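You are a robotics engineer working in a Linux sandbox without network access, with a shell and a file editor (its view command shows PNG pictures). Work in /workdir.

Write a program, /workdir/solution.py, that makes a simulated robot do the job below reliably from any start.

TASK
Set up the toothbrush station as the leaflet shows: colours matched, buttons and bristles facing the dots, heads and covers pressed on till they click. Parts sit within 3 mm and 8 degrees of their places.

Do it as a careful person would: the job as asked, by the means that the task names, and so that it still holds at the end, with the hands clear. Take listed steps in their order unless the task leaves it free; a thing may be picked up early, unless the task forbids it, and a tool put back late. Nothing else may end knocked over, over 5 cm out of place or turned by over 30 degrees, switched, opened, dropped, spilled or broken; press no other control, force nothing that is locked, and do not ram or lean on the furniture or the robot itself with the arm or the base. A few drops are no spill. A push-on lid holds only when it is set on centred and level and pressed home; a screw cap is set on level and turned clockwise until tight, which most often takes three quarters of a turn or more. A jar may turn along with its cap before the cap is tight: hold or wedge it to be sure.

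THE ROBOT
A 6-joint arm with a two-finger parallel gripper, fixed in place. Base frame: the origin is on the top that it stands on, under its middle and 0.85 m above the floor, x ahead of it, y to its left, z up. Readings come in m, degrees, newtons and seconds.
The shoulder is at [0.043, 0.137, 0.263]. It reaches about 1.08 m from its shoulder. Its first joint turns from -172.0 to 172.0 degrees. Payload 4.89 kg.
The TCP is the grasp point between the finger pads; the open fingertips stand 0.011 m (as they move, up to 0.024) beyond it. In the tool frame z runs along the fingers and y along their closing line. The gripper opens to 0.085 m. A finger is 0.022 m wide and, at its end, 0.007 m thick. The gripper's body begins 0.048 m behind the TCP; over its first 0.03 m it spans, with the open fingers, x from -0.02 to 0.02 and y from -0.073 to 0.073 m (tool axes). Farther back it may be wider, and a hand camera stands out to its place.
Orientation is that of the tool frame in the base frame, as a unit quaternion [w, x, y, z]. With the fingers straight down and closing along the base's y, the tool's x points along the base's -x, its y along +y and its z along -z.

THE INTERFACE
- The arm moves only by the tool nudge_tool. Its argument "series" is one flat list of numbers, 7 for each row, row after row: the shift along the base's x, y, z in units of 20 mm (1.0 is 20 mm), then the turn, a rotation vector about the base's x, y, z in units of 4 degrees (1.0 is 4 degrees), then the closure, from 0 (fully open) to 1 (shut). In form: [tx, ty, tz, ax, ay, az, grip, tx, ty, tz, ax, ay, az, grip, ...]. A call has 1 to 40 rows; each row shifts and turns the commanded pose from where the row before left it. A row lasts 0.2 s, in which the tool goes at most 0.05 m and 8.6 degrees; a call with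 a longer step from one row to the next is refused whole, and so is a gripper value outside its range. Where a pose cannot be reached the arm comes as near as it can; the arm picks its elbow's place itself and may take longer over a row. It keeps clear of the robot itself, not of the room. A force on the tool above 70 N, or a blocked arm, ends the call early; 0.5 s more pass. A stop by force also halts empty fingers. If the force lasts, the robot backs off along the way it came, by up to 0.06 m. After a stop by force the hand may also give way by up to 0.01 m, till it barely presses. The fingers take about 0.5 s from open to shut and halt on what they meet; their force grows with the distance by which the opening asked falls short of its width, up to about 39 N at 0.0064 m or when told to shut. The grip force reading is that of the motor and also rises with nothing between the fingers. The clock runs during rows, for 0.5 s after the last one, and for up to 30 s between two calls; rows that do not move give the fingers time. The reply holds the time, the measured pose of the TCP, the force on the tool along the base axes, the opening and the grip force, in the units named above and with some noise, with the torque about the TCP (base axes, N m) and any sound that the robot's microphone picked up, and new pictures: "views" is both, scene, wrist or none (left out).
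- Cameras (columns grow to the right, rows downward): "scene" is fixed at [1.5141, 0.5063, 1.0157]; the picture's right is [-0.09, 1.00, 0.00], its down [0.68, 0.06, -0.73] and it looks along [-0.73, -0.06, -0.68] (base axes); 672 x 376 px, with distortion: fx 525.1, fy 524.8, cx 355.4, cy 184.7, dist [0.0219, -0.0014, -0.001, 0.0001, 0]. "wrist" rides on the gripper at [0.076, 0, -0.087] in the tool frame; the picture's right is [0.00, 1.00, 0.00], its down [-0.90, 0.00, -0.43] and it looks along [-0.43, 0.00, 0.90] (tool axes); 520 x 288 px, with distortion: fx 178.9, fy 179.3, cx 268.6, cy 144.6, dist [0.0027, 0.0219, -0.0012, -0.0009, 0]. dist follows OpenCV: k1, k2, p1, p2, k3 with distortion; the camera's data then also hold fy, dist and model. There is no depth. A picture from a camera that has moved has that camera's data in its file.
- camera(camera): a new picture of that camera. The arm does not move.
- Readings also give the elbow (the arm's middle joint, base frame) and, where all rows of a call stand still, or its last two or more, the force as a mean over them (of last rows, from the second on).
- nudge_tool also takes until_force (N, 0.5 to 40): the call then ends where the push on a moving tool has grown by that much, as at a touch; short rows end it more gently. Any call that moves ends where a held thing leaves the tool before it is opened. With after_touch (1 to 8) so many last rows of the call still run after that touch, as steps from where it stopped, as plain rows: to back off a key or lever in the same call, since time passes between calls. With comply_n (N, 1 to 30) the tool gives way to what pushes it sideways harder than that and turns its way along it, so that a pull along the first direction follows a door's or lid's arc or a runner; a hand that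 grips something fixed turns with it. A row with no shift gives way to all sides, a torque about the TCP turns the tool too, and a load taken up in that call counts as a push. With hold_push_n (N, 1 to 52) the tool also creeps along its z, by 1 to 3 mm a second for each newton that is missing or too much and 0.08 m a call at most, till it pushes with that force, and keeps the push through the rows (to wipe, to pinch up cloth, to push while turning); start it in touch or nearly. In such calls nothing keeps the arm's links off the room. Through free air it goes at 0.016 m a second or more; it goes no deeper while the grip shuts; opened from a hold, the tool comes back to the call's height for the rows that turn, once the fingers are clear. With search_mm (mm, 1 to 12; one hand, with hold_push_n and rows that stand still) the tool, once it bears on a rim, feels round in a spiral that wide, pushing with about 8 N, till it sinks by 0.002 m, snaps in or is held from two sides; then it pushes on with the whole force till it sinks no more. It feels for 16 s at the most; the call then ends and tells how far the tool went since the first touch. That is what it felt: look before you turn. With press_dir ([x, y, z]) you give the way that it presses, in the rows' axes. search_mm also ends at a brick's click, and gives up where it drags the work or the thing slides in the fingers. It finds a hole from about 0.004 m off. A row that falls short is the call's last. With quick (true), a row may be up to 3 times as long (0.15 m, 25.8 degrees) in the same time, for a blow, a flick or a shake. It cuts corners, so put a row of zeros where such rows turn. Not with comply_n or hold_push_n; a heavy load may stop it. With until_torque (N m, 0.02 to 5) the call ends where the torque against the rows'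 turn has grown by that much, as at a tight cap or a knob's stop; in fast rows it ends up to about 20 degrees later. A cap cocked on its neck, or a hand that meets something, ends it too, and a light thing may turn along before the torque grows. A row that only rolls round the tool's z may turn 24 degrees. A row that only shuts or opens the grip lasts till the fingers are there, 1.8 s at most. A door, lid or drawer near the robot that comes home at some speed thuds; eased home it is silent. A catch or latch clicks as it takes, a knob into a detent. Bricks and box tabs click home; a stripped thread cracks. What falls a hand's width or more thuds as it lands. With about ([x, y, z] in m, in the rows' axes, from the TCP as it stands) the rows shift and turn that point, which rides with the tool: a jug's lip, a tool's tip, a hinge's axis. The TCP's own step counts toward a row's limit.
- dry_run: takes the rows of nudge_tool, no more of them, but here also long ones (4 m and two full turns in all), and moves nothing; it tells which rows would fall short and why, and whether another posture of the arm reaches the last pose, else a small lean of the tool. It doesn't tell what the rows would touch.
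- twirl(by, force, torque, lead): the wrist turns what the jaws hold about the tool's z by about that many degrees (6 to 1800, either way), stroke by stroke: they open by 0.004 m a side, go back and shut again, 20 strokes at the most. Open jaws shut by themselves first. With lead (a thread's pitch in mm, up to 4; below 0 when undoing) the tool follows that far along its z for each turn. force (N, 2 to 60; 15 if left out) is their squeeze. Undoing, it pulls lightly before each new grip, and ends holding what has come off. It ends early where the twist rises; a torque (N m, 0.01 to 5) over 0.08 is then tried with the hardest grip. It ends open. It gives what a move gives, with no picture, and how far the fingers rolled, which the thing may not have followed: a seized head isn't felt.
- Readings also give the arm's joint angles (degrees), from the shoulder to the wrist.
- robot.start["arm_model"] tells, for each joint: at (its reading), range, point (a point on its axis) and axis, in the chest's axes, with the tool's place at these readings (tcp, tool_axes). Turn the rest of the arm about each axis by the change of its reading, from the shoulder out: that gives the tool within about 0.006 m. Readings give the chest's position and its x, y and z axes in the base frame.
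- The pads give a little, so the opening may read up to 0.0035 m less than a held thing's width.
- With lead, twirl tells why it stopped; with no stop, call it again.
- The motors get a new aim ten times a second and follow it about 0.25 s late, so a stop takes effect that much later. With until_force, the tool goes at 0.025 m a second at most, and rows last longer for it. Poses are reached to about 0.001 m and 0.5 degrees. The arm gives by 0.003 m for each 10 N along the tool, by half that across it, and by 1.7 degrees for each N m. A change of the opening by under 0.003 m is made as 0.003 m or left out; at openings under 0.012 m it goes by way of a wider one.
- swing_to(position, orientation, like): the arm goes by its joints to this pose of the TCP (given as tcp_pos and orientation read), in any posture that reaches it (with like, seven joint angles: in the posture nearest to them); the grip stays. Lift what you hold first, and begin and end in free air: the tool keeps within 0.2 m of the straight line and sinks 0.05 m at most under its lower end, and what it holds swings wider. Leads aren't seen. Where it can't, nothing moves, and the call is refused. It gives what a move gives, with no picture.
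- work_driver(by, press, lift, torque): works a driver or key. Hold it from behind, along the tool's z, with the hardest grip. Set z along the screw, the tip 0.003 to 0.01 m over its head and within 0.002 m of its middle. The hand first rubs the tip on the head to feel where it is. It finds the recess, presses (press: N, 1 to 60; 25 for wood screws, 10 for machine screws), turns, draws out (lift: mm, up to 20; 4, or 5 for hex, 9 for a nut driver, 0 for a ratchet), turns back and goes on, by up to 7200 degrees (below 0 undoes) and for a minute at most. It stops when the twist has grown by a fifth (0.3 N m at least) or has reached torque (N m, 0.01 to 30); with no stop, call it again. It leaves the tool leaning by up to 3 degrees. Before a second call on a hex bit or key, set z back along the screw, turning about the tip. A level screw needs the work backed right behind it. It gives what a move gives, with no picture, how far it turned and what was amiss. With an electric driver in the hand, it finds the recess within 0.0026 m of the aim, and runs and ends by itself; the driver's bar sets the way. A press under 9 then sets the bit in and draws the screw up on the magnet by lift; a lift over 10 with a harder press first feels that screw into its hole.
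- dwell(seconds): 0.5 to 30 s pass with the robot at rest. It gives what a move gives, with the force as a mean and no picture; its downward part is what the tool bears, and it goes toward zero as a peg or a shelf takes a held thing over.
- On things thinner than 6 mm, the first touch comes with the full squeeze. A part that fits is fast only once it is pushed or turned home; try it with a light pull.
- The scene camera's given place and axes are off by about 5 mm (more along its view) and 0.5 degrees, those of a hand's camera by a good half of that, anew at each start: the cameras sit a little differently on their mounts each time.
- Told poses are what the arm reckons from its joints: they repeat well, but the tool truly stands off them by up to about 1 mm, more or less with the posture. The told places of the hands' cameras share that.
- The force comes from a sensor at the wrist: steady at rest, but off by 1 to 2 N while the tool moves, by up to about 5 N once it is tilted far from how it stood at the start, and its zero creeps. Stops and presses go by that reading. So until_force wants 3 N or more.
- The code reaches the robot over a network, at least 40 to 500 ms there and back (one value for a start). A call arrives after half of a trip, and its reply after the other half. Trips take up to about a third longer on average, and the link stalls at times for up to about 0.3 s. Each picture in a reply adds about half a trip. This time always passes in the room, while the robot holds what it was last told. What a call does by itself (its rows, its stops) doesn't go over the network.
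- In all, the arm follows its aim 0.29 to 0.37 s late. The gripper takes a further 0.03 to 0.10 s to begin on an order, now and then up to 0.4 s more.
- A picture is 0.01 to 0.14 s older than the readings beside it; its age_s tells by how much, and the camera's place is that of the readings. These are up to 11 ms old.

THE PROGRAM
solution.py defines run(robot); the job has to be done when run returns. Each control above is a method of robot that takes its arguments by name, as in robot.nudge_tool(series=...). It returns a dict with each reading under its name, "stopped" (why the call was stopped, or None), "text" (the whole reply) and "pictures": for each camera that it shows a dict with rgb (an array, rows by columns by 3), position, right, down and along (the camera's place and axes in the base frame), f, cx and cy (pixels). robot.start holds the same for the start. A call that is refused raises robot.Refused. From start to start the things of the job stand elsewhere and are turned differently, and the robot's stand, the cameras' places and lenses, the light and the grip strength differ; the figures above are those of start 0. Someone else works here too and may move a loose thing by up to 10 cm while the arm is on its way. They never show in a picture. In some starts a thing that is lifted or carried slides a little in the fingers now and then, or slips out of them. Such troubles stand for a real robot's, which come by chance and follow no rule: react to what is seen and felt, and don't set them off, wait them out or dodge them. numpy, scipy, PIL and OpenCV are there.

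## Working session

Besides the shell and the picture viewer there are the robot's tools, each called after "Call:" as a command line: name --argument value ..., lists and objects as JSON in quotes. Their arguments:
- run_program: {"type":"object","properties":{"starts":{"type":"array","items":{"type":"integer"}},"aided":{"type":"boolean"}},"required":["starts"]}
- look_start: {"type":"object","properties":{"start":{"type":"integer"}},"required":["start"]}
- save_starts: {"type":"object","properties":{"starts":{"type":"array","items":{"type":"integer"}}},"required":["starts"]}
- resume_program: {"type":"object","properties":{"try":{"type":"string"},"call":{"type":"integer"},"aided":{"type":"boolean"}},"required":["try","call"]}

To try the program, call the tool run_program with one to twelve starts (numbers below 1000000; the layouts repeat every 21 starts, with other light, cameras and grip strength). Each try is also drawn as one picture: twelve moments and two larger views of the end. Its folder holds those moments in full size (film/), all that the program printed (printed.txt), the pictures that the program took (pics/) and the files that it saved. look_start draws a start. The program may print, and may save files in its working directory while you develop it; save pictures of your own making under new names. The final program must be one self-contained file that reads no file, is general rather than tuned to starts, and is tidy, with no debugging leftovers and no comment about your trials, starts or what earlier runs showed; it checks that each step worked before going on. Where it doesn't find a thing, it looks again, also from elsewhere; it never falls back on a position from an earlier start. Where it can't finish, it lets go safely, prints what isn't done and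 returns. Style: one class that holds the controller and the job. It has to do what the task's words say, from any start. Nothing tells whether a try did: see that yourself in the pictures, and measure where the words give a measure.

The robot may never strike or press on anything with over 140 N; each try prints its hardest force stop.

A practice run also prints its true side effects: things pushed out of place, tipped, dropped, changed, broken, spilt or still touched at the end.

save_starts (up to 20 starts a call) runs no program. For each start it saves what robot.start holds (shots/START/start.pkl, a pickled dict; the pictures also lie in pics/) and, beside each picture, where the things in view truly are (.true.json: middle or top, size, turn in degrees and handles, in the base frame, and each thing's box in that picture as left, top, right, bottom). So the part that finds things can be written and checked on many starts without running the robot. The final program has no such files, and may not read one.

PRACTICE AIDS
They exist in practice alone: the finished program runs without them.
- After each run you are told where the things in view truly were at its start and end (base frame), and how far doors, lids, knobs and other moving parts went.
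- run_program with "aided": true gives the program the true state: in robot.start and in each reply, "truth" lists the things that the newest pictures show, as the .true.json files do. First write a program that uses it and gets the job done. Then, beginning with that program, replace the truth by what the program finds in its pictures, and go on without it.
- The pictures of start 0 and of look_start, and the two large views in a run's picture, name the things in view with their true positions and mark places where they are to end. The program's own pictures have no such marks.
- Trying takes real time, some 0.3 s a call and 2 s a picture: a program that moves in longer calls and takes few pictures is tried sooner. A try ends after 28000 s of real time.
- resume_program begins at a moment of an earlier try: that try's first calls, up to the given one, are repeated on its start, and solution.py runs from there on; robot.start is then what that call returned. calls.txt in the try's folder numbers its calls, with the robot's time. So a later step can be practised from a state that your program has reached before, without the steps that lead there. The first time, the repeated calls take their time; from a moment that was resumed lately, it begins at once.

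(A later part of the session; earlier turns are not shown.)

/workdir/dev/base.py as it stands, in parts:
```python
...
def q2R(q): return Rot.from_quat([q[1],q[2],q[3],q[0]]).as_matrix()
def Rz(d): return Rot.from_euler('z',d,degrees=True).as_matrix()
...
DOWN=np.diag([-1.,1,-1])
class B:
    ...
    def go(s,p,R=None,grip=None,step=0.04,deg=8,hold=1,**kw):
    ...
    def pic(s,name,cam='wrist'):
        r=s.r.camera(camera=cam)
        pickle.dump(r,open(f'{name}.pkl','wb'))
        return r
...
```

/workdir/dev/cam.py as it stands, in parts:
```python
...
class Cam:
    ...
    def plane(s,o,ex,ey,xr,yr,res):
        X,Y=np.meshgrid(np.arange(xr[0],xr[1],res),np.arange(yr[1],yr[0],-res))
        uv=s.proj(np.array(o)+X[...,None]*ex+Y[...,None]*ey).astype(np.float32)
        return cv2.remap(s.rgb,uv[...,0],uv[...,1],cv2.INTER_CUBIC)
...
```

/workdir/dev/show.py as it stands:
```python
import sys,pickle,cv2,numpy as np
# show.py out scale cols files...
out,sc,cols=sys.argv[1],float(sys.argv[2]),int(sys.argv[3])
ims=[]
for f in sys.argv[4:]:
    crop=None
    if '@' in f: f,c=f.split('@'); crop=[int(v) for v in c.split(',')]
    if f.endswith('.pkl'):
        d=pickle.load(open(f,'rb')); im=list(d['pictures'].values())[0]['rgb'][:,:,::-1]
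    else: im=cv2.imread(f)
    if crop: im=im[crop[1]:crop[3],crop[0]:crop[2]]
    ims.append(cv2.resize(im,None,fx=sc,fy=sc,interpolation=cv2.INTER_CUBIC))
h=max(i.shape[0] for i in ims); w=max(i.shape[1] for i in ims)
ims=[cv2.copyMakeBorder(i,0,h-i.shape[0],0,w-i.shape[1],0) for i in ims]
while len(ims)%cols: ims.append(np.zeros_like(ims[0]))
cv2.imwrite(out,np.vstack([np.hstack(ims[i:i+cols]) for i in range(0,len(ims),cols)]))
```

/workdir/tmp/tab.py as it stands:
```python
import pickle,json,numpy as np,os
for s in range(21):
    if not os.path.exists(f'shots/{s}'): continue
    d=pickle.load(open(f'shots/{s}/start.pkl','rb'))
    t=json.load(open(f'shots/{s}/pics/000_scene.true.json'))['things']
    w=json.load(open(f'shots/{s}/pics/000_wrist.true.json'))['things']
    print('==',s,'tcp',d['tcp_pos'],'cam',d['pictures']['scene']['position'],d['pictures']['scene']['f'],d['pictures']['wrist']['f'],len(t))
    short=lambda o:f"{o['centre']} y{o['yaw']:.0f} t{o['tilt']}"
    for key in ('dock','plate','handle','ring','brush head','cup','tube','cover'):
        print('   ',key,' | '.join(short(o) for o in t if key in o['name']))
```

```bash
cd /workdir; python3 - <<'E'
import pickle,numpy as np
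for s in (0,1,4,7,12,19):
    d=pickle.load(open(f'shots/{s}/start.pkl','rb')); m=d['arm_model']
    print(s,d['chest position'],m['at'],m['point'][0],m['range'],d['pictures']['wrist']['cx'],d['pictures']['wrist']['dist'])
p=pickle.load(open(f'shots/3/start.pkl','rb'))['pictures']['scene']; print(p['position'],p['right'],p['down'],p['along'])
E
cat > solution.py <<'E'
import sys,os,time
sys.path.insert(0,'/workdir/dev')
from base import *
def run(robot):
    b=B(robot)
    s=robot.start['pictures']['scene']
    a=np.array(s['along']); r=np.array(s['right']); d=np.array(s['down'])
    c=np.array(s['position'])+a*0.42
    b.go([0.58,0.1,0.4],DOWN)
    R=np.c_[-r,a,d]
    if np.linalg.det(R)<0: R=np.c_[-r,-a,d]
    def shot(n):
        x=b.pic(n,'scene'); pickle.dump({k:v for k,v in b.last.items()},open(n+'_st.pkl','wb')); print(n,b.last['tcp_pos'],b.last['joint angles'],b.last['finger_gap'])
    b.go(c+d*0.1,R,hold=2); shot('g0')
    for k,g in enumerate((0,0.35,0.7,1.0)):
        b.go(c+d*0.1,R@Rz(90),grip=g,hold=5); shot(f'g{k+1}'); b.pic(f'w{k+1}')
    b.go(c+d*0.1+a*0.15,R@Rz(-45),grip=0,hold=3); shot('g5')
E
```

```text
0 [-0.0001, -0.0002, 0.263] [7.14, 9.33, 0.0, 108.89, 118.24, 89.99, 7.16] [0.06, 0.0, 0.0] [[-170.0, 170.0], [-95.0, 112.0], [0.0, 0.0], [2.0, 164.0], [-66.0, 273.0], [-170.0, 170.0], [-175.0, 175.0]] 268.6 [ 0.0027  0.0219 -0.0012 -0.0009  0.    ]
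1 [0.0001, 0.0001, 0.263] [-17.83, -5.95, 0.0, 121.05, 115.09, 90.01, -17.85] [0.06, 0.0, 0.0] [[-170.0, 170.0], [-95.0, 112.0], [0.0, 0.0], [2.0, 164.0], [-66.0, 273.0], [-170.0, 170.0], [-175.0, 175.0]] 268.6 [ 0.0027  0.0219 -0.0012 -0.0009  0.    ]
4 [0.0, 0.0, 0.2628] [-67.63, -4.5, 0.0, 112.13, 107.66, 90.04, -67.69] [0.06, 0.0, 0.0] [[-170.0, 170.0], [-95.0, 112.0], [0.0, 0.0], [2.0, 164.0], [-66.0, 273.0], [-170.0, 170.0], [-175.0, 175.0]] 268.6 [ 0.0027  0.0219 -0.0012 -0.0009  0.    ]
7 [-0.0, 0.0001, 0.2629] [-88.04, 18.09, 0.0, 84.31, 102.4, 90.0, -88.07] [0.06, 0.0, 0.0] [[-170.0, 170.0], [-95.0, 112.0], [0.0, 0.0], [2.0, 164.0], [-66.0, 273.0], [-170.0, 170.0], [-175.0, 175.0]] 268.6 [ 0.0027  0.0219 -0.0012 -0.0009  0.    ]
12 [0.0001, 0.0001, 0.263] [-30.4, 14.49, 0.0, 101.58, 116.07, 90.01, -30.41] [0.06, 0.0, 0.0] [[-170.0, 170.0], [-95.0, 112.0], [0.0, 0.0], [2.0, 164.0], [-66.0, 273.0], [-170.0, 170.0], [-175.0, 175.0]] 268.6 [ 0.0027  0.0219 -0.0012 -0.0009  0.    ]
19 [0.0003, 0.0002, 0.2631] [-44.46, 6.31, 0.0, 97.39, 103.68, 89.95, -44.58] [0.06, 0.0, 0.0] [[-170.0, 170.0], [-95.0, 112.0], [0.0, 0.0], [2.0, 164.0], [-66.0, 273.0], [-170.0, 170.0], [-175.0, 175.0]] 268.6 [ 0.0027  0.0219 -0.0012 -0.0009  0.    ]
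[ 0.3947 -0.3269  0.6359] [ 0.9961 -0.0887  0.    ] [-0.0554 -0.6223 -0.7808] [ 0.0692  0.7777 -0.6248]
```

Call:
run_program --starts '[3]'

```text
start 3: the program ran to its end; ended at 27 s after 17 calls; force stops 0; side effects: none; picture: runs/006_start3/film.png
truly, at the start (base frame, m): toothbrush dock middle [0.464, 0.427, 0.024], turned 34.0 degrees; bamboo deck plate middle [0.682, 0.579, 0.021], turned 48.0 degrees; blue toothbrush handle middle [0.26, 0.279, 0.076], turned 45.0 degrees; blue name ring middle [0.394, 0.243, 0.01], turned 45.0 degrees; pink toothbrush handle middle [0.31, 0.328, 0.076], turned 45.0 degrees; pink name ring middle [0.295, 0.144, 0.01], turned 45.0 degrees; green toothbrush handle middle [0.21, 0.23, 0.076], turned 45.0 degrees; green name ring middle [0.345, 0.194, 0.01], turned 45.0 degrees; white rinsing cup middle [0.718, 0.744, 0.049], turned 48.0 degrees; toothpaste tube with the red cap middle [0.585, 0.628, 0.068], turned 83.0 degrees; blue brush head middle [0.253, 0.187, 0.038], turned 45.0 degrees; clear head cover middle [0.547, 0.587, 0.019], turned -56.0 degrees; pink brush head middle [0.302, 0.236, 0.038], turned 45.0 degrees; clear head cover middle [0.62, 0.675, 0.019], turned 96.0 degrees; green brush head middle [0.352, 0.286, 0.038], turned 45.0 degrees; clear head cover middle [0.621, 0.757, 0.013], turned 40.0 degrees
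truly, at the end (base frame, m): toothbrush dock middle [0.464, 0.427, 0.024], turned 34.0 degrees; bamboo deck plate middle [0.682, 0.579, 0.021], turned 48.0 degrees; blue toothbrush handle middle [0.26, 0.279, 0.076], turned 45.0 degrees; pink toothbrush handle middle [0.31, 0.328, 0.076], turned 45.0 degrees; pink name ring middle [0.295, 0.144, 0.01], turned 45.0 degrees; green toothbrush handle middle [0.21, 0.23, 0.076], turned 45.0 degrees; green name ring middle [0.345, 0.194, 0.01], turned 45.0 degrees; white rinsing cup middle [0.718, 0.744, 0.049], turned 48.0 degrees; toothpaste tube with the red cap middle [0.585, 0.628, 0.068], turned 83.0 degrees; blue brush head middle [0.253, 0.187, 0.038], turned 45.0 degrees; clear head cover middle [0.547, 0.587, 0.019], turned -56.0 degrees; pink brush head middle [0.302, 0.236, 0.038], turned 45.0 degrees; clear head cover middle [0.62, 0.675, 0.019], turned 96.0 degrees; green brush head middle [0.352, 0.286, 0.038], turned 45.0 degrees; clear head cover middle [0.621, 0.757, 0.013], turned 40.0 degrees; grey brush tray middle [0.302, 0.236, 0.013], turned 45.0 degrees
g0 [0.4179, -0.0618, 0.2953] [-7.1, -10.8, 0.0, 131.3, 122.0, 128.6, -2.5] 0.0852
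g1 [0.4181, -0.0633, 0.2948] [-7.4, -10.8, 0.0, 131.4, 122.2, 128.6, 86.7] 0.0852
g2 [0.4181, -0.0627, 0.2959] [-7.2, -10.9, 0.0, 131.3, 122.0, 128.6, 87.5] 0.0552
g3 [0.4184, -0.0615, 0.2948] [-6.8, -10.6, 0.0, 131.3, 122.1, 129.1, 88.1] 0.0252
g4 [0.4183, -0.0624, 0.296] [-7.3, -11.0, 0.0, 131.5, 122.5, 128.5, 86.9] 0.0
g5 [0.429, 0.0542, 0.2025] [10.2, 4.8, 0.0, 129.6, 122.2, 127.1, -25.7] 0.0852
```

```bash
cd /workdir/runs/006_start3; python3 - <<'E'
import sys,glob; sys.path.insert(0,'/workdir/dev')
from cam import *
from base import *
o=[]
for n in ('g0','g1','g3','g4'):
    st=pickle.load(open(n+'_st.pkl','rb')); R=q2R(st['orientation']); p=np.array(st['tcp_pos'])
    ex=R[:,0] if n=='g0' else R[:,1]
    im=Cam(n+'.pkl').plane(p,ex,-R[:,2],(-.14,.14),(-.04,.26),.0005)[:600,:560,::-1].copy()
    im=(255*(im/255.)**.6).astype(np.uint8)
    for x in range(-14,15,2): cv2.line(im,(280+x*20,0),(280+x*20,600),(0,160,0) if x else (0,0,255),1)
    for x in range(-4,27,2): cv2.line(im,(0,520-x*20),(600,520-x*20),(0,160,0) if x else (0,0,255),1)
    o.append(im)
cv2.imwrite('/workdir/tmp/a.png',np.vstack([np.hstack(o[:2]),np.hstack(o[2:])]))
E
python3 ../../dev/show.py ../../tmp/b.png 1 2 g0.pkl g5.pkl w2.pkl w4.pkl
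```

```text
(no output)
```

View /workdir/tmp/a.png

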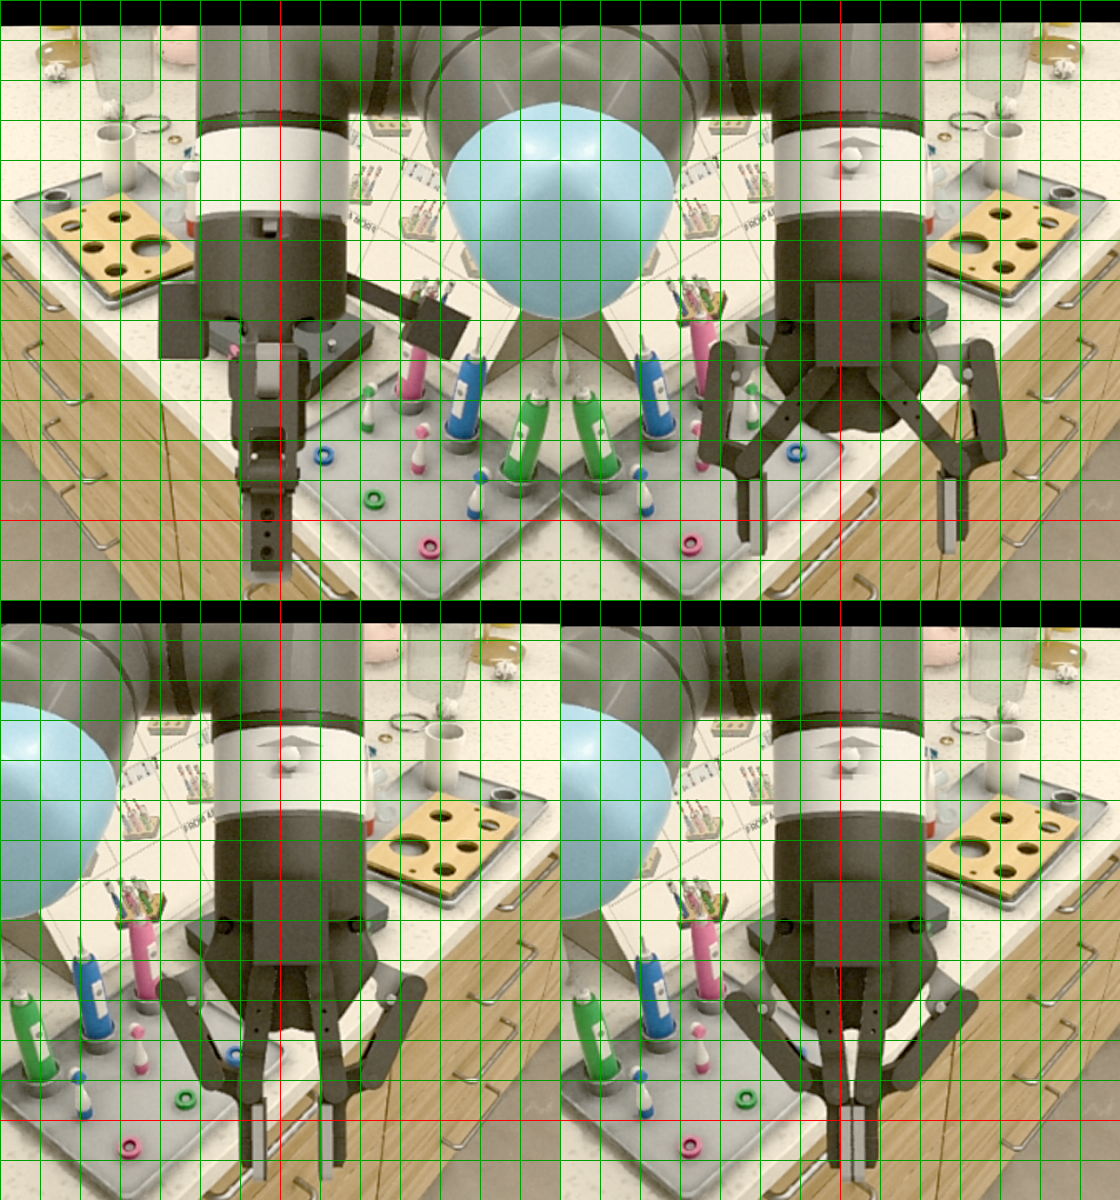

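View /workdir/tmp/b.png

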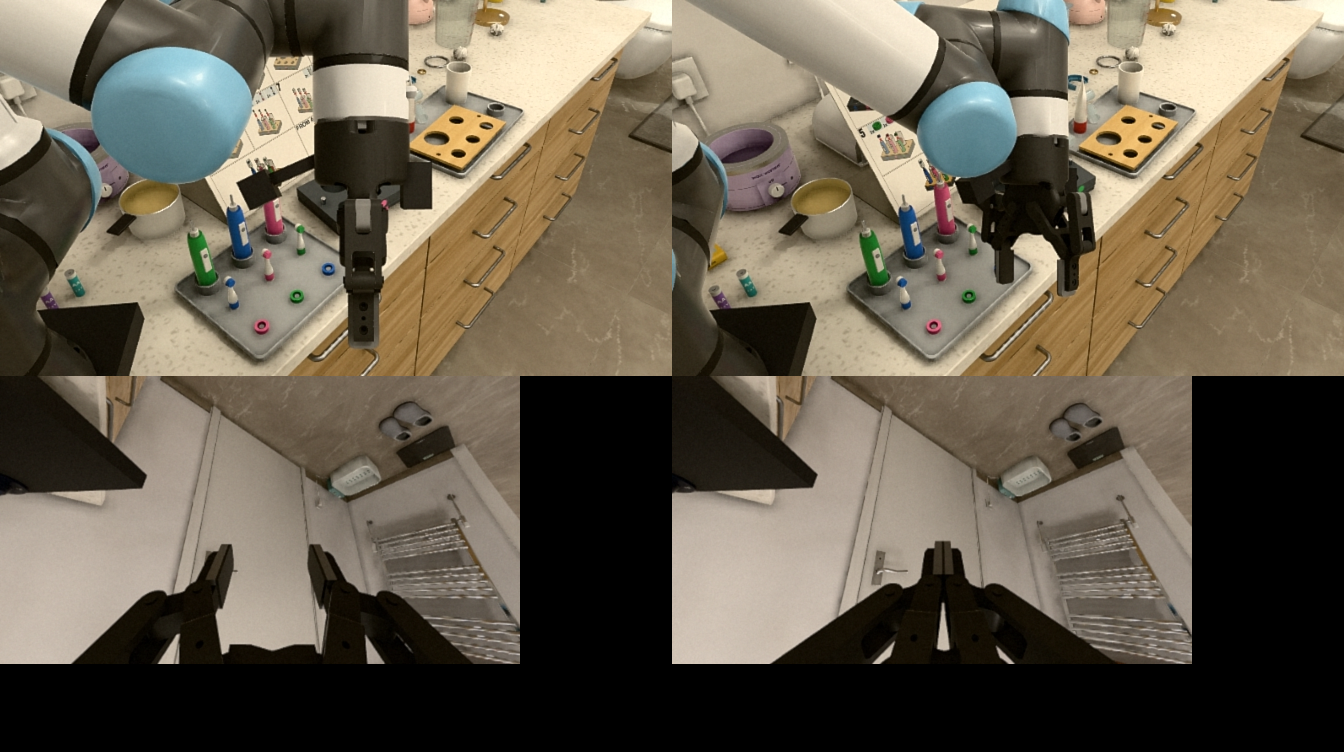

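```bash
cd /workdir
cat > solution.py <<'E'
import sys,os,time
sys.path.insert(0,'/workdir/dev')
from base import *
def run(robot):
    b=B(robot)
    def sh(t,r):
        b.last=r; print(t,r['time_s'],r['tcp_pos'],r['orientation'],r['ft_force'],r.get('mean force'),r['finger_gap'],r['finger_force'],r['stopped'])
    def cam():
        w=robot.camera(camera='wrist')['pictures']['wrist']; print('   cam',w['position'],w['along'],w['right'])
    sh('go',b.go([0.60,-0.10,0.2],DOWN,hold=0))
    for i in range(3): sh('zero',robot.nudge_tool(series=[0]*7))
    cam()
    for i in range(4): sh('+.3mm',robot.nudge_tool(series=[0.015,0,0,0,0,0,0]))
    for i in range(3): sh('+.2deg',robot.nudge_tool(series=[0,0,0,0,0,0.05,0]))
    for i in range(2): sh('+100',robot.nudge_tool(series=[2.5,0,0,0,0,0,0]*2)); sh('-100',robot.nudge_tool(series=[-2.5,0,0,0,0,0,0]*2))
    sh('dwell',robot.dwell(seconds=1)); sh('zero',robot.nudge_tool(series=[0]*21))
    for g in (1,.9,.7,.5,.3,0):
        b.go([0.565,-0.10,0.04],Rz(0)@DOWN,grip=g,hold=3)
        sh('touch%g'%g,robot.nudge_tool(series=[0,0,-.1,0,0,0,g]*20,until_force=4))
        sh('   dw',robot.dwell(seconds=.5))
        if g==1: print(b.last['text'])
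        sh('   up',robot.nudge_tool(series=[0,0,.5,0,0,0,g]*2))
E
```

```text
(no output)
```

Call:
run_program --starts '[14]'

```text
start 14: the program ran to its end; ended at 71 s after 42 calls; force stops 0; side effects: none; picture: runs/007_start14/film.png
truly, at the start (base frame, m): toothbrush dock middle [0.733, -0.057, 0.024], turned -103.0 degrees; bamboo deck plate middle [0.938, -0.057, 0.021], turned 0.0 degrees; blue toothbrush handle middle [0.408, 0.022, 0.076], turned 6.0 degrees; blue name ring middle [0.491, -0.09, 0.01], turned 6.0 degrees; pink toothbrush handle middle [0.477, 0.029, 0.076], turned 6.0 degrees; pink name ring middle [0.352, -0.106, 0.01], turned 6.0 degrees; green toothbrush handle middle [0.338, 0.014, 0.076], turned 6.0 degrees; green name ring middle [0.421, -0.098, 0.01], turned 6.0 degrees; white rinsing cup middle [1.085, 0.027, 0.049], turned 0.0 degrees; toothpaste tube with the red cap middle [1.088, -0.073, 0.068], turned 0.0 degrees; blue brush head middle [0.345, -0.046, 0.038], turned 6.0 degrees; clear head cover middle [0.995, 0.215, 0.013], turned -43.0 degrees; pink brush head middle [0.415, -0.038, 0.038], turned 6.0 degrees; clear head cover middle [0.915, 0.053, 0.03], turned 0.0 degrees; green brush head middle [0.484, -0.031, 0.038], turned 6.0 degrees; clear head cover middle [0.965, 0.053, 0.03], turned 0.0 degrees
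truly, at the end (base frame, m): toothbrush dock middle [0.733, -0.057, 0.024], turned -103.0 degrees; bamboo deck plate middle [0.938, -0.057, 0.021], turned 0.0 degrees; blue name ring middle [0.491, -0.09, 0.01], turned 6.0 degrees; pink toothbrush handle middle [0.477, 0.029, 0.076], turned 6.0 degrees; pink name ring middle [0.352, -0.106, 0.01], turned 6.0 degrees; green name ring middle [0.421, -0.098, 0.01], turned 6.0 degrees; white rinsing cup middle [1.085, 0.027, 0.049], turned 0.0 degrees; toothpaste tube with the red cap middle [1.088, -0.073, 0.068], turned 0.0 degrees; blue brush head middle [0.345, -0.046, 0.038], turned 6.0 degrees; clear head cover middle [0.995, 0.215, 0.013], turned -43.0 degrees; clear head cover middle [0.915, 0.053, 0.03], turned 0.0 degrees; green brush head middle [0.484, -0.031, 0.038], turned 6.0 degrees; clear head cover middle [0.965, 0.053, 0.03], turned 0.0 degrees; grey brush tray middle [0.414, -0.038, 0.013], turned 6.0 degrees; nail care unit top drawer middle [0.489, 0.045, -0.143], slid to 0.0 (shut 0.0, open 0.39); toothbrush station leaflet middle [0.68, 0.188, 0.133], turned 0.0 degrees
truly, parts that move: nail care unit top drawer slides from 0 (shut) to 390 (open) mm: 0 at the start, 0 to 0 on the way, 0 at the end
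31]
chest axes: [[1.0, 0.0, 0.0], [0.0, 1.0, 0.0], [0.0, 0.0, 1.0]]
   up 31.4 [0.5641, -0.1001, 0.0439] [-0.001, -0.001, 1.0, 0.0] [0.0, 0.2, -0.3] None 0.0 36.2 None
touch0.9 36.2 [0.5653, -0.0997, 0.0245] [-0.001, -0.001, 1.0, 0.001] [0.5, 0.1, 0.7] None 0.008 0.0 stopped in row 10: the force on the tool changed by as much as was asked; the commanded pose now lies on the row's line, as far along as the tool got
   dw 37.5 [0.5653, -0.0997, 0.0245] [-0.001, -0.001, 1.0, 0.001] [0.2, 0.3, 0.6] [0.36, 0.16, 0.53] 0.008 0.0 None
   up 39.0 [0.5649, -0.0999, 0.0445] [-0.001, -0.001, 1.0, 0.001] [0.1, 0.1, 0.1] None 0.008 0.1 None
touch0.7 43.6 [0.5651, -0.1, 0.0241] [0.002, 0.004, 1.0, -0.001] [0.1, -0.3, 0.8] None 0.026 0.0 stopped in row 10: the force on the tool changed by as much as was asked; the commanded pose now lies on the row's line, as far along as the tool got
   dw 45.0 [0.5651, -0.1, 0.0241] [0.002, 0.004, 1.0, -0.002] [-0.3, -0.4, 0.7] [0.05, -0.16, 0.64] 0.026 0.0 None
   up 46.4 [0.5653, -0.1, 0.0441] [0.002, 0.004, 1.0, -0.002] [-0.1, 0.0, -0.1] None 0.026 0.1 None
touch0.5 51.3 [0.5653, -0.0999, 0.0223] [-0.002, -0.002, 1.0, 0.001] [0.0, 0.3, 1.4] None 0.0428 0.2 stopped in row 11: the force on the tool changed by as much as was asked; the commanded pose now lies on the row's line, as far along as the tool got
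   dw 52.7 [0.5654, -0.0999, 0.0223] [-0.002, -0.002, 1.0, 0.001] [-0.2, 0.1, 1.1] [-0.09, 0.17, 1.13] 0.0428 0.0 None
   up 54.1 [0.5652, -0.1, 0.0422] [-0.002, -0.003, 1.0, 0.001] [-0.2, 0.1, -0.4] None 0.0428 0.0 None
touch0.3 59.4 [0.5651, -0.0998, 0.0192] [0.002, 0.002, 1.0, -0.001] [0.0, 0.2, 0.9] None 0.06 0.5 stopped in row 13: the force on the tool changed by as much as was asked; the commanded pose now lies on the row's line, as far along as the tool got
   dw 60.8 [0.5651, -0.0998, 0.0192] [0.002, 0.003, 1.0, -0.002] [0.5, 0.1, 0.5] [0.15, 0.22, 0.88] 0.06 0.2 None
   up 62.2 [0.5646, -0.0996, 0.0389] [0.002, 0.002, 1.0, -0.002] [0.2, 0.5, 0.2] None 0.06 0.0 None
touch0 68.3 [0.5655, -0.1004, 0.0112] [-0.002, -0.002, 1.0, 0.0] [0.2, 0.5, 1.3] None 0.0847 0.0 stopped in row 17: the force on the tool changed by as much as was asked; the commanded pose now lies on the row's line, as far along as the tool got
   dw 69.7 [0.5655, -0.1005, 0.0113] [-0.002, -0.003, 1.0, 0.001] [0.2, 0.6, 1.1] [0.17, 0.28, 1.36] 0.0847 0.1 None
   up 71.1 [0.5653, -0.1003, 0.0308] [-0.002, -0.002, 1.0, 0.001] [0.7, 0.1, -0.2] None 0.0847 0.0 None
```

```bash
cd /workdir; head -36 runs/007_start14/printed.txt | cut -c1-170
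```

```text
go 1.4 [0.6004, -0.1004, 0.1998] [-0.001, -0.001, 1.0, 0.001] [0.0, -0.1, 0.3] None 0.0851 0.0 None
zero 2.6 [0.6002, -0.1002, 0.2] [0.0, -0.001, 1.0, 0.0] [-0.2, 0.4, 0.2] [-0.06, 0.34, 0.55] 0.0851 0.1 None
zero 3.8 [0.6002, -0.1002, 0.2] [0.0, -0.001, 1.0, 0.0] [0.2, 0.5, 0.6] [-0.02, 0.37, 0.54] 0.0851 0.1 None
zero 5.1 [0.6002, -0.1002, 0.2] [0.0, -0.001, 1.0, 0.0] [-0.3, 0.3, 0.4] [0.01, 0.37, 0.53] 0.0851 0.1 None
   cam [ 0.5241 -0.1006  0.2871] [ 4.306e-01 -5.000e-04 -9.025e-01] [-0.0028  1.     -0.0019]
+.3mm 6.8 [0.6003, -0.1002, 0.2] [0.0, -0.001, 1.0, 0.0] [0.1, 0.2, 0.3] None 0.0851 0.0 None
+.3mm 8.0 [0.6003, -0.1003, 0.2] [0.0, -0.001, 1.0, 0.0] [-0.1, 0.3, 0.8] None 0.0851 0.0 None
+.3mm 9.3 [0.6003, -0.1002, 0.2] [0.0, -0.001, 1.0, 0.0] [-0.1, 0.5, 0.8] None 0.0851 0.1 None
+.3mm 10.5 [0.6014, -0.0999, 0.1999] [0.0, -0.001, 1.0, 0.0] [-0.1, -0.1, 0.3] None 0.0851 0.1 None
+.2deg 11.7 [0.6014, -0.1, 0.1999] [0.0, -0.001, 1.0, 0.0] [-0.1, 0.1, 0.3] None 0.0851 0.1 None
+.2deg 12.9 [0.6014, -0.1, 0.1999] [0.0, -0.001, 1.0, 0.0] [0.1, 0.0, 0.4] None 0.0851 0.1 None
+.2deg 14.2 [0.6014, -0.1, 0.1999] [0.0, -0.005, 1.0, 0.0] [0.2, -0.1, -0.1] None 0.0851 0.2 None
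+100 15.6 [0.7013, -0.0998, 0.2] [-0.002, -0.005, 1.0, -0.001] [0.2, -0.3, 0.0] None 0.0851 0.0 None
-100 17.0 [0.6011, -0.1, 0.1998] [0.002, -0.005, 1.0, 0.0] [0.8, -0.1, 0.3] None 0.0851 0.1 None
+100 18.4 [0.7013, -0.0996, 0.2005] [-0.002, -0.005, 1.0, -0.001] [-0.3, 0.4, 0.0] None 0.0851 0.1 None
-100 19.8 [0.6016, -0.1, 0.2004] [0.003, -0.005, 1.0, 0.0] [0.2, 0.0, 0.2] None 0.0851 0.1 None
dwell 21.6 [0.6019, -0.1, 0.2003] [0.0, -0.005, 1.0, 0.0] [0.4, 0.0, 0.0] [0.37, 0.02, 0.1] 0.0851 0.0 None
zero 23.2 [0.6019, -0.1, 0.2003] [0.0, -0.005, 1.0, 0.0] [0.3, 0.1, 0.0] [0.35, 0.02, 0.07] 0.0851 0.1 None
touch1 28.7 [0.564, -0.1, 0.024] [-0.001, -0.001, 1.0, 0.001] [0.1, 0.4, 1.2] None 0.0 36.0 stopped in row 10: the force on the tool changed by as much as was asked; the 
   dw 30.1 [0.564, -0.1, 0.024] [-0.001, -0.001, 1.0, 0.001] [0.5, 0.5, 1.2] [0.37, 0.31, 1.09] 0.0 36.2 None
time_s: 30.1
tcp_pos: [0.564, -0.1, 0.024]
orientation: [-0.001, -0.001, 1.0, 0.001]
ft_force: [0.5, 0.5, 1.2]
mean force: [0.37, 0.31, 1.09]
ft_torque: [-0.08, 0.06, 0.0]
finger_gap: 0.0
finger_force: 36.2
joint angles: [-26.3, 32.6, 0.0, 122.1, 154.6, 90.0, -26.5]
elbow: [0.2691, -0.095, 0.6209]
chest position: [-0.0, -0.0001, 0.2631]
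chest axes: [[1.0, 0.0, 0.0], [0.0, 1.0, 0.0], [0.0, 0.0, 1.0]]
   up 31.4 [0.5641, -0.1001, 0.0439] [-0.001, -0.001, 1.0, 0.0] [0.0, 0.2, -0.3] None 0.0 36.2 None
touch0.9 36.2 [0.5653, -0.0997, 0.0245] [-0.001, -0.001, 1.0, 0.001] [0.5, 0.1, 0.7] None 0.008 0.0 stopped in row 10: the force on the tool changed by as much as was ask
   dw 37.5 [0.5653, -0.0997, 0.0245] [-0.001, -0.001, 1.0, 0.001] [0.2, 0.3, 0.6] [0.36, 0.16, 0.53] 0.008 0.0 None
   up 39.0 [0.5649, -0.0999, 0.0445] [-0.001, -0.001, 1.0, 0.001] [0.1, 0.1, 0.1] None 0.008 0.1 None
```

```bash
cd /workdir
mkdir -p src; cat > src/10_arm.py <<'E'
    # ------------------------------------------------------------------ geometry

    @staticmethod
    def unit(v):
        v = np.asarray(v, float)
        return v / np.maximum(np.linalg.norm(v, axis=-1, keepdims=True), 1e-12)

    @staticmethod
    def pose(position=(0, 0, 0), rotation=np.eye(3)):
        """A 4x4 pose from a position and a rotation matrix."""
        T = np.eye(4)
        T[:3, :3], T[:3, 3] = rotation, position
        return T

    @staticmethod
    def spin(axis, degrees):
        return Rotation.from_rotvec(np.asarray(axis, float) * np.radians(degrees)).as_matrix()

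    @staticmethod
    def moved(T, shift):
        T = T.copy()
        T[..., :3, 3] += shift
        return T

    @staticmethod
    def apply(T, points):
        return np.asarray(points, float) @ T[:3, :3].T + T[:3, 3]

    @staticmethod
    def heading(T):
        return np.degrees(np.arctan2(T[1, 0], T[0, 0]))

    @staticmethod
    def tilt(T):
        return np.degrees(np.arccos(np.clip(T[2, 2], -1, 1)))

    @staticmethod
    def wrap(degrees):
        return (degrees + 180) % 360 - 180

    def upright(self, position, heading=0.0):
        return self.pose(position, self.spin(UP, heading))

    def hand(self, azimuth, lean=0.0, flip=False):
        """Tool rotation: fingers leaning toward the azimuth, camera behind them unless flipped."""
        R = self.spin(UP, azimuth) @ self.spin([0, 1, 0], 180 - lean)
        return R @ self.spin(UP, 180) if flip else R

    @staticmethod
    def tip(gap):
        """How far the fingertips stand beyond the TCP at an opening."""
        return np.sqrt(0.0572 ** 2 - (gap / 2 - 0.0055) ** 2) - 0.0326

    # ---------------------------------------------------------------- kinematics

    def read_arm(self):
        model = self.robot.start["arm_model"]
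        point, axis = np.array(model["point"]), np.array(model["axis"])
        across = lambda v: np.linalg.norm(v - axis[1] * (v @ axis[1]))
        self.hub = point[0] + np.round(self.robot.start["chest position"], 3)
        self.upper, self.fore = across(point[3] - point[1]), across(point[4] - point[3])
        self.side = (point[5] - point[0]) @ axis[1]
        self.neck = abs((point[6] - point[5]) @ axis[5])
        self.shank = (np.array(model["tcp"]) - point[5]) @ axis[6]
        self.limits = np.delete(np.array(model["range"]), 2, axis=0) + [3, -3]
        self.limits[2] = 12, 152
        self.limits[4] = 22, 135

    def solve(self, T):
        """Joint angles (elbow up) of a stack of tool poses; NaN where out of range."""
        z = T[..., :3, 2]
        wrist = T[..., :3, 3] - self.shank * z - self.hub
        with np.errstate(invalid="ignore"):
            pan = np.arctan2(wrist[..., 1], wrist[..., 0]) - np.arcsin(
                self.side / np.hypot(wrist[..., 0], wrist[..., 1]))
            out = np.stack([np.cos(pan), np.sin(pan), 0 * pan], -1)
            left = np.cross(UP, out)
            neck = self.unit(np.cross(z, left))
            end = wrist - self.neck * neck
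            r, h = (end * out).sum(-1), end[..., 2]
            elbow = np.arccos((r * r + h * h - self.upper ** 2 - self.fore ** 2) / (2 * self.upper * self.fore))
            lift = np.arctan2(r, h) - np.arctan2(self.fore * np.sin(elbow), self.upper + self.fore * np.cos(elbow))
            pitch = np.arctan2(-neck[..., 2], (neck * out).sum(-1))
            roll = np.arctan2((T[..., :3, 1] * neck).sum(-1), -(T[..., :3, 0] * neck).sum(-1))
            q = np.degrees(np.stack([pan, lift, elbow, lift + elbow - pitch,
                                     np.arccos((z * left).sum(-1)), roll], -1))
            q[~((q >= self.limits[:, 0]) & (q <= self.limits[:, 1])).all(-1)] = np.nan
        return q

    def forward(self, q):
        """Tool poses of a stack of joint angles, and the balls that fill the arm's links."""
        pan, lift, elbow, bend, yaw, roll = np.radians(q).T[..., None]
        out = np.hstack([np.cos(pan), np.sin(pan), 0 * pan])
        left = np.cross(UP, out)
        ray = lambda angle: np.sin(angle) * out + np.cos(angle) * UP
        joint = self.hub + self.upper * ray(lift)
        end = joint + self.fore * ray(lift + elbow)
        neck = ray(lift + elbow - bend + np.pi / 2)
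        z = np.cos(yaw) * left + np.sin(yaw) * np.cross(left, neck)
        x = -np.cos(roll) * neck - np.sin(roll) * np.cross(z, neck)
        wrist = end + self.side * left + self.neck * neck
        T = np.tile(np.eye(4), (len(q), 1, 1))
        T[:, :3] = np.stack([x, np.cross(z, x), z, wrist + self.shank * z], -1)
        links = [(self.hub + self.side * left, joint + self.side * left, 0.06, 8),
                 (joint + self.side * left, joint, 0.065, 3), (joint, end, 0.047, 10),
                 (end - 0.025 * left, end + self.side * left, 0.044, 5),
                 (end + self.side * left - 0.025 * neck, wrist, 0.044, 4)]
        balls = [np.linspace(a, b, n, axis=1) for a, b, _, n in links]
        return T, np.concatenate(balls, 1), np.concatenate([[r] * n for _, _, r, n in links])

    # ----------------------------------------------------------------- clearance

    def hand_balls(self, gap):
        """Balls (x, y, z, radius in the tool frame) that fill the gripper and its camera."""
        y, z = gap / 2, self.tip(gap)
        hinge = np.array([0, y + 0.024, z - 0.051, 0.012])
        crank = np.array([0, 0.056 + 0.07 * gap, -0.066 - 0.26 * gap, 0.012])
        finger = [[x, y + 0.0035, z - d, 0.0037] for x in (-0.0078, 0, 0.0078) for d in (0.0035, 0.012, 0.021, 0.03)]
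        finger += [[0, y + 0.0075, z - d, 0.0068] for d in (0.012, 0.022, 0.032)]
        finger += [[x, y + 0.011, z - 0.046, 0.0115] for x in (-0.007, 0.007)]
        finger += [[x, y / 2 + 0.011, z / 2 - 0.06, 0.0105] for x in (-0.01, 0.01)]
        finger += list(np.linspace(hinge, crank, 4)) + [[0, 0.012, -0.072, 0.024], [0, 0.03, -0.088, 0.02]]
        body = [[0, 0, -d, 0.042] for d in (0.115, 0.145, 0.175, 0.205, 0.235, 0.265)]
        body += [[0.083, 0, -0.102, 0.026], [0.05, 0, -0.115, 0.016], [-0.043, 0, -0.105, 0.028]]
        return np.vstack([finger, np.array(finger) * [1, -1, 1, 1], body])

    def solids(self, skip=()):
        """What the hand must miss: (pose, half sizes, is round) of the fixtures and of the known parts."""
        found = [solid for name, group in self.fixtures.items() if name not in skip for solid in group]
        for name, T in self.poses.items():
            if name not in skip and name != self.held:
                found += [(T @ self.pose([0, 0, (low + high) / 2]), np.array([x, y, (high - low) / 2]), is_round)
                          for low, high, x, y, is_round in BULK[self.kind(name)]]
        return found

    def distance(self, points, skip=()):
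        """Distance from points to the nearest solid or the worktop."""
        flat = points.reshape(-1, 3)
        best = flat[:, 2].copy()
        for T, half, is_round in self.solids(skip):
            near = np.flatnonzero(np.abs(flat - T[:3, 3]).max(1) < np.linalg.norm(half) + 0.11)
            d = np.abs((flat[near] - T[:3, 3]) @ T[:3, :3])
            d = np.stack([np.hypot(d[:, 0], d[:, 1]), d[:, 2]], 1) - half[1:] if is_round else d - half
            best[near] = np.minimum(best[near], np.linalg.norm(np.maximum(d, 0), axis=1) + np.minimum(d.max(1), 0))
        return best.reshape(points.shape[:-1])

    def clearance(self, q, gap, skip=(), load=None):
        """Free space round the hand, the arm and a load (balls in the tool frame) at each set of joint angles."""
        free = np.full(len(q), -1.0)
        good = ~np.isnan(q).any(1)
        if good.any():
            T, links, radii = self.forward(q[good])
            balls = self.hand_balls(gap) if load is None else np.vstack([self.hand_balls(gap), load])
            points = np.einsum("nij,kj->nki", T[:, :3, :3], balls[:, :3]) + T[:, None, :3, 3]
            room = self.distance(np.concatenate([points, links], 1), skip) - np.r_[balls[:, 3], radii + 0.008]
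            free[good] = room.min(1)
        return free

    def load(self):
        """Balls that fill the held part, in the tool frame."""
        if self.held is None:
            return None
        balls = []
        for low, high, x, y, is_round in BULK[self.kind(self.held)]:
            r = max(min(x, y, (high - low) / 2), 0.006)
            span = lambda a, b: np.linspace(a + r, b - r, max(1, int(np.ceil((b - a) / (1.6 * r)))))
            balls += [[i, j, k, r] for i in span(-x, x) for j in span(-y, y) for k in span(low, high)
                      if not is_round or np.hypot(i, j) <= max(x - 0.9 * r, 0.6 * r)]
        balls = np.array(balls)
        return np.c_[self.apply(self.in_hand, balls[:, :3]), balls[:, 3]]

    # -------------------------------------------------------------------- motion

    def note(self, reply):
        self.reading = reply
        w, x, y, z = reply["orientation"]
        self.tool = self.pose(reply["tcp_pos"], Rotation.from_quat([x, y, z, w]).as_matrix())
        self.gap = reply["finger_gap"]
        self.sounds += [line for line in reply["text"].splitlines() if line.startswith("sound")]
        return reply

    def follow(self, path, **options):
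        """Command a list of tool poses, one row each; returns why the arm stopped early, or None."""
        for first in range(0, len(path), 40):
            rows = []
            for T in path[first:first + 40]:
                turn = Rotation.from_matrix(T[:3, :3] @ self.aim[:3, :3].T).as_rotvec(degrees=True)
                rows += [*((T[:3, 3] - self.aim[:3, 3]) / 0.02), *(turn / 4), self.closure]
                self.aim = T
            stopped = self.note(self.robot.nudge_tool(series=[round(float(v), 5) for v in rows], **options))["stopped"]
            if stopped or "hold_push_n" in options:
                self.aim = self.pose(self.tool[:3, 3], self.aim[:3, :3] if self.angle_to(self.aim) < 2 else self.tool[:3, :3])
                return stopped
        return None

    def angle_to(self, T):
        return Rotation.from_matrix(T[:3, :3] @ self.tool[:3, :3].T).magnitude() * 180 / np.pi

    def segment(self, start, goal, step):
        """Poses along a straight line, at most a step apart."""
        turn = Rotation.from_matrix(goal[:3, :3] @ start[:3, :3].T).as_rotvec()
        shift = goal[:3, 3] - start[:3, 3]
        n = max(1, int(np.ceil(max(np.linalg.norm(shift) / step, np.degrees(np.linalg.norm(turn)) / 6) - 1e-6)))
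        return [self.pose(start[:3, 3] + shift * k / n, Rotation.from_rotvec(turn * k / n).as_matrix() @ start[:3, :3])
                for k in range(1, n + 1)]

    def glide(self, goal, step=0.015, rest=0, **options):
        """Go straight to a pose and rest there for some rows."""
        return self.follow(self.segment(self.aim, goal, step) + [goal] * rest, **options)

    def shift(self, by, step=0.015, rest=0, **options):
        return self.glide(self.moved(self.aim, by), step, rest, **options)

    def set_gap(self, gap):
        self.closure = float(np.clip(1 - gap / 0.085, 0, 1))
        self.follow([self.aim] * 2)

    def joints(self):
        return np.delete(np.array(self.reading["joint angles"], float), 2)

    def sweep(self, a, b, step=0.03, degrees=7.5):
        """Joint angles from a to b, so close that the tool makes at most one step between them."""
        T = self.forward(np.linspace(a, b, 13))[0]
        turns = Rotation.from_matrix(T[1:, :3, :3] @ T[:-1, :3, :3].transpose(0, 2, 1)).magnitude()
        pace = max(np.linalg.norm(np.diff(T[:, :3, 3], axis=0), axis=1).max() / step,
                   np.degrees(turns.max()) / degrees, np.abs(b - a).max() / 12 / 9)
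        return np.linspace(a, b, int(np.ceil(12 * pace)) + 1)

    def route(self, goal):
        """Joint angles of the corners of a clear way to a tool pose, or None."""
        here, there, load = self.joints(), self.solve(goal[None])[0], self.load()
        if np.isnan(there).any():
            return None
        room = lambda q: self.clearance(q, self.gap, load=load)
        ends = room(np.array([here, there]))

        def clear(a, b):
            q = self.sweep(a, b, 0.012, 4)
            tool = self.forward(q)[0][:, :3, 3]
            need = np.full(len(q), 0.018)
            for T, start in zip((self.tool, goal), ends):
                need = np.minimum(need, start - 0.002 + 0.15 * np.linalg.norm(tool - T[:3, 3], axis=1))
            return (room(q) >= need).all()

        def escapes(q, T):
            inward = self.unit((self.hub - T[:3, 3]) * [1, 1, 0])
            front = -self.bench[:3, 1]
            shifts = [UP * h + side for h in (0.03, 0.07, 0.12, 0.18, 0.25)
                      for side in (0, inward * h * 0.4, inward * h * 0.9, front * h * 0.5)]
            ways = self.solve(np.array([self.moved(T, s) for s in shifts + [-T[:3, 2] * d for d in (0.05, 0.12)]]))
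            return [q] + [w for w in ways if not np.isnan(w).any() and abs(w[5] - q[5]) < 60 and clear(q, w)]

        if clear(here, there):
            return [here, there]
        ways = [[here, a, b, there] for a in escapes(here, self.tool) for b in escapes(there, goal)]
        ways.sort(key=lambda way: np.linalg.norm(np.diff(self.forward(np.array(way))[0][:, :3, 3], axis=0), axis=1).sum())
        return next((way for way in ways if clear(way[1], way[2])), None)

    def travel(self, goal, rest=2):
        """Go to a tool pose by a clear way; False if there is none."""
        way = self.route(goal)
        if way is None:
            return False
        path = []
        for a, b in zip(way, way[1:]):
            if np.abs(b - a).max() > 0.01:
                leg = list(self.forward(self.sweep(a, b))[0][1:])
                path += leg + leg[-1:]
        stopped = self.follow(path[:-1] + [goal] * (1 + rest))
        if stopped:
            raise Setback("the arm was stopped on its way: " + stopped)
        return True
E
cat > src/00_head.py <<'E'
"""Sets up the toothbrush station as its leaflet shows."""
import cv2
import numpy as np
from scipy import ndimage
from scipy.spatial.transform import Rotation

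UP = np.array([0.0, 0.0, 1.0])

# The room a part takes, from its foot up: (from z, to z, half width, half depth, is round).
BULK = {
    "dock": [(0, 0.035, 0.1, 0.0625, False)],
    "plate": [(0, 0.006, 0.1, 0.0625, False)],
    "cup": [(0, 0.085, 0.028, 0.028, True)],
    "tube": [(0, 0.055, 0.015, 0.015, True), (0.055, 0.09, 0.019, 0.01, False), (0.09, 0.124, 0.0215, 0.006, False)],
    "handle": [(0, 0.112, 0.0132, 0.0132, True), (0.112, 0.139, 0.005, 0.005, True)],
    "ring": [(0, 0.008, 0.01, 0.01, True)],
    "head": [(0, 0.064, 0.007, 0.007, True)],
    "cover": [(0, 0.047, 0.013, 0.013, True)],
}


class Setback(Exception):
    """A step did not work out."""


class Station:
    def __init__(self, robot):
        self.robot = robot
        self.poses, self.fixtures, self.sounds = {}, {}, []
        self.held, self.in_hand = None, None
        self.bench = np.eye(4)
        self.read_arm()
        self.note(robot.start)
        self.aim, self.closure = self.tool, 0.0

    @staticmethod
    def kind(name):
        return name.split()[-1]

E
cat > dev/foot_show.py <<'E'

import pickle
def run(robot):
    s=Station(robot)
    print(s.solve(s.tool[None]), s.joints(), s.forward(s.joints()[None])[0][0][:3,3]-s.tool[:3,3])
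    tr={o['name']:o for o in robot.start['truth']}
    s.bench=s.upright([0,0,0],45)
    sc=robot.start['pictures']['scene']; a=np.array(sc['along']); r=np.array(sc['right']); d=np.array(sc['down'])
    def pic(n,cam='scene'):
        x=robot.camera(camera=cam); x['tool']=s.tool; x['gap']=s.gap; pickle.dump(x,open(n+'.pkl','wb'))
    c=np.array(sc['position'])+a*0.2
    def go(T):
        ok=s.travel(T); print('go',ok,np.round((s.tool[:3,3]-T[:3,3])*1000,1),round(s.angle_to(T),2),s.joints()); assert ok
    def show(name,tag,z,w,az,lean=0,flip=False,mid=0.03,back=True):
        o=tr[name]; p=np.array(o['centre']); p[2]=z
        R=s.hand(az,lean,flip); T=s.pose(p-R[:,2]*s.tip(w),R)
        s.set_gap(w+0.018); H=s.moved(T,UP*0.2 if lean==0 else UP*0.15-[.02,.02,0]); go(H); s.glide(T,0.01,1); s.set_gap(0)
        print(tag,'gap',s.gap,s.reading['finger_force']); s.glide(H,rest=2); print(s.reading['text'].split('joint')[0]); pic(tag+'_w','wrist')
        go(s.pose([0.45,0.1,0.42],R))
        R0=np.c_[-r,a,d]; R0=R0 if np.linalg.det(R0)>0 else np.c_[-r,-a,d]
        for k,roll in enumerate((90,0)):
            go(s.pose(c-d*mid+a*0.02,R0@s.spin(UP,roll))); pic(f'{tag}{k}')
        go(s.pose([0.45,0.1,0.42],R)); go(H); s.glide(s.moved(T,UP*0.03)); print(s.glide(s.moved(T,-UP*.003),0.004,until_force=5)); s.set_gap(w+0.018); s.glide(H)
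    show('blue toothbrush handle','handle',0.098,0.024,45+90,mid=0.05)
    show('pink brush head','head',0.058,0.012,45+90,mid=0.04)
    show('green name ring','ring',0.009,0.02,45+90,mid=0.02)
    show('toothpaste tube with the red cap','tube',0.11,0.004,83,mid=0.07)
E
cat > build.sh <<'E'
#!/bin/bash
cd /workdir; cat src/*.py ${1:-dev/foot_final.py} > solution.py; python3 -c "import ast;ast.parse(open('solution.py').read())"; wc -l solution.py
E
chmod +x build.sh; ./build.sh dev/foot_show.py
```

```text
338 solution.py
```

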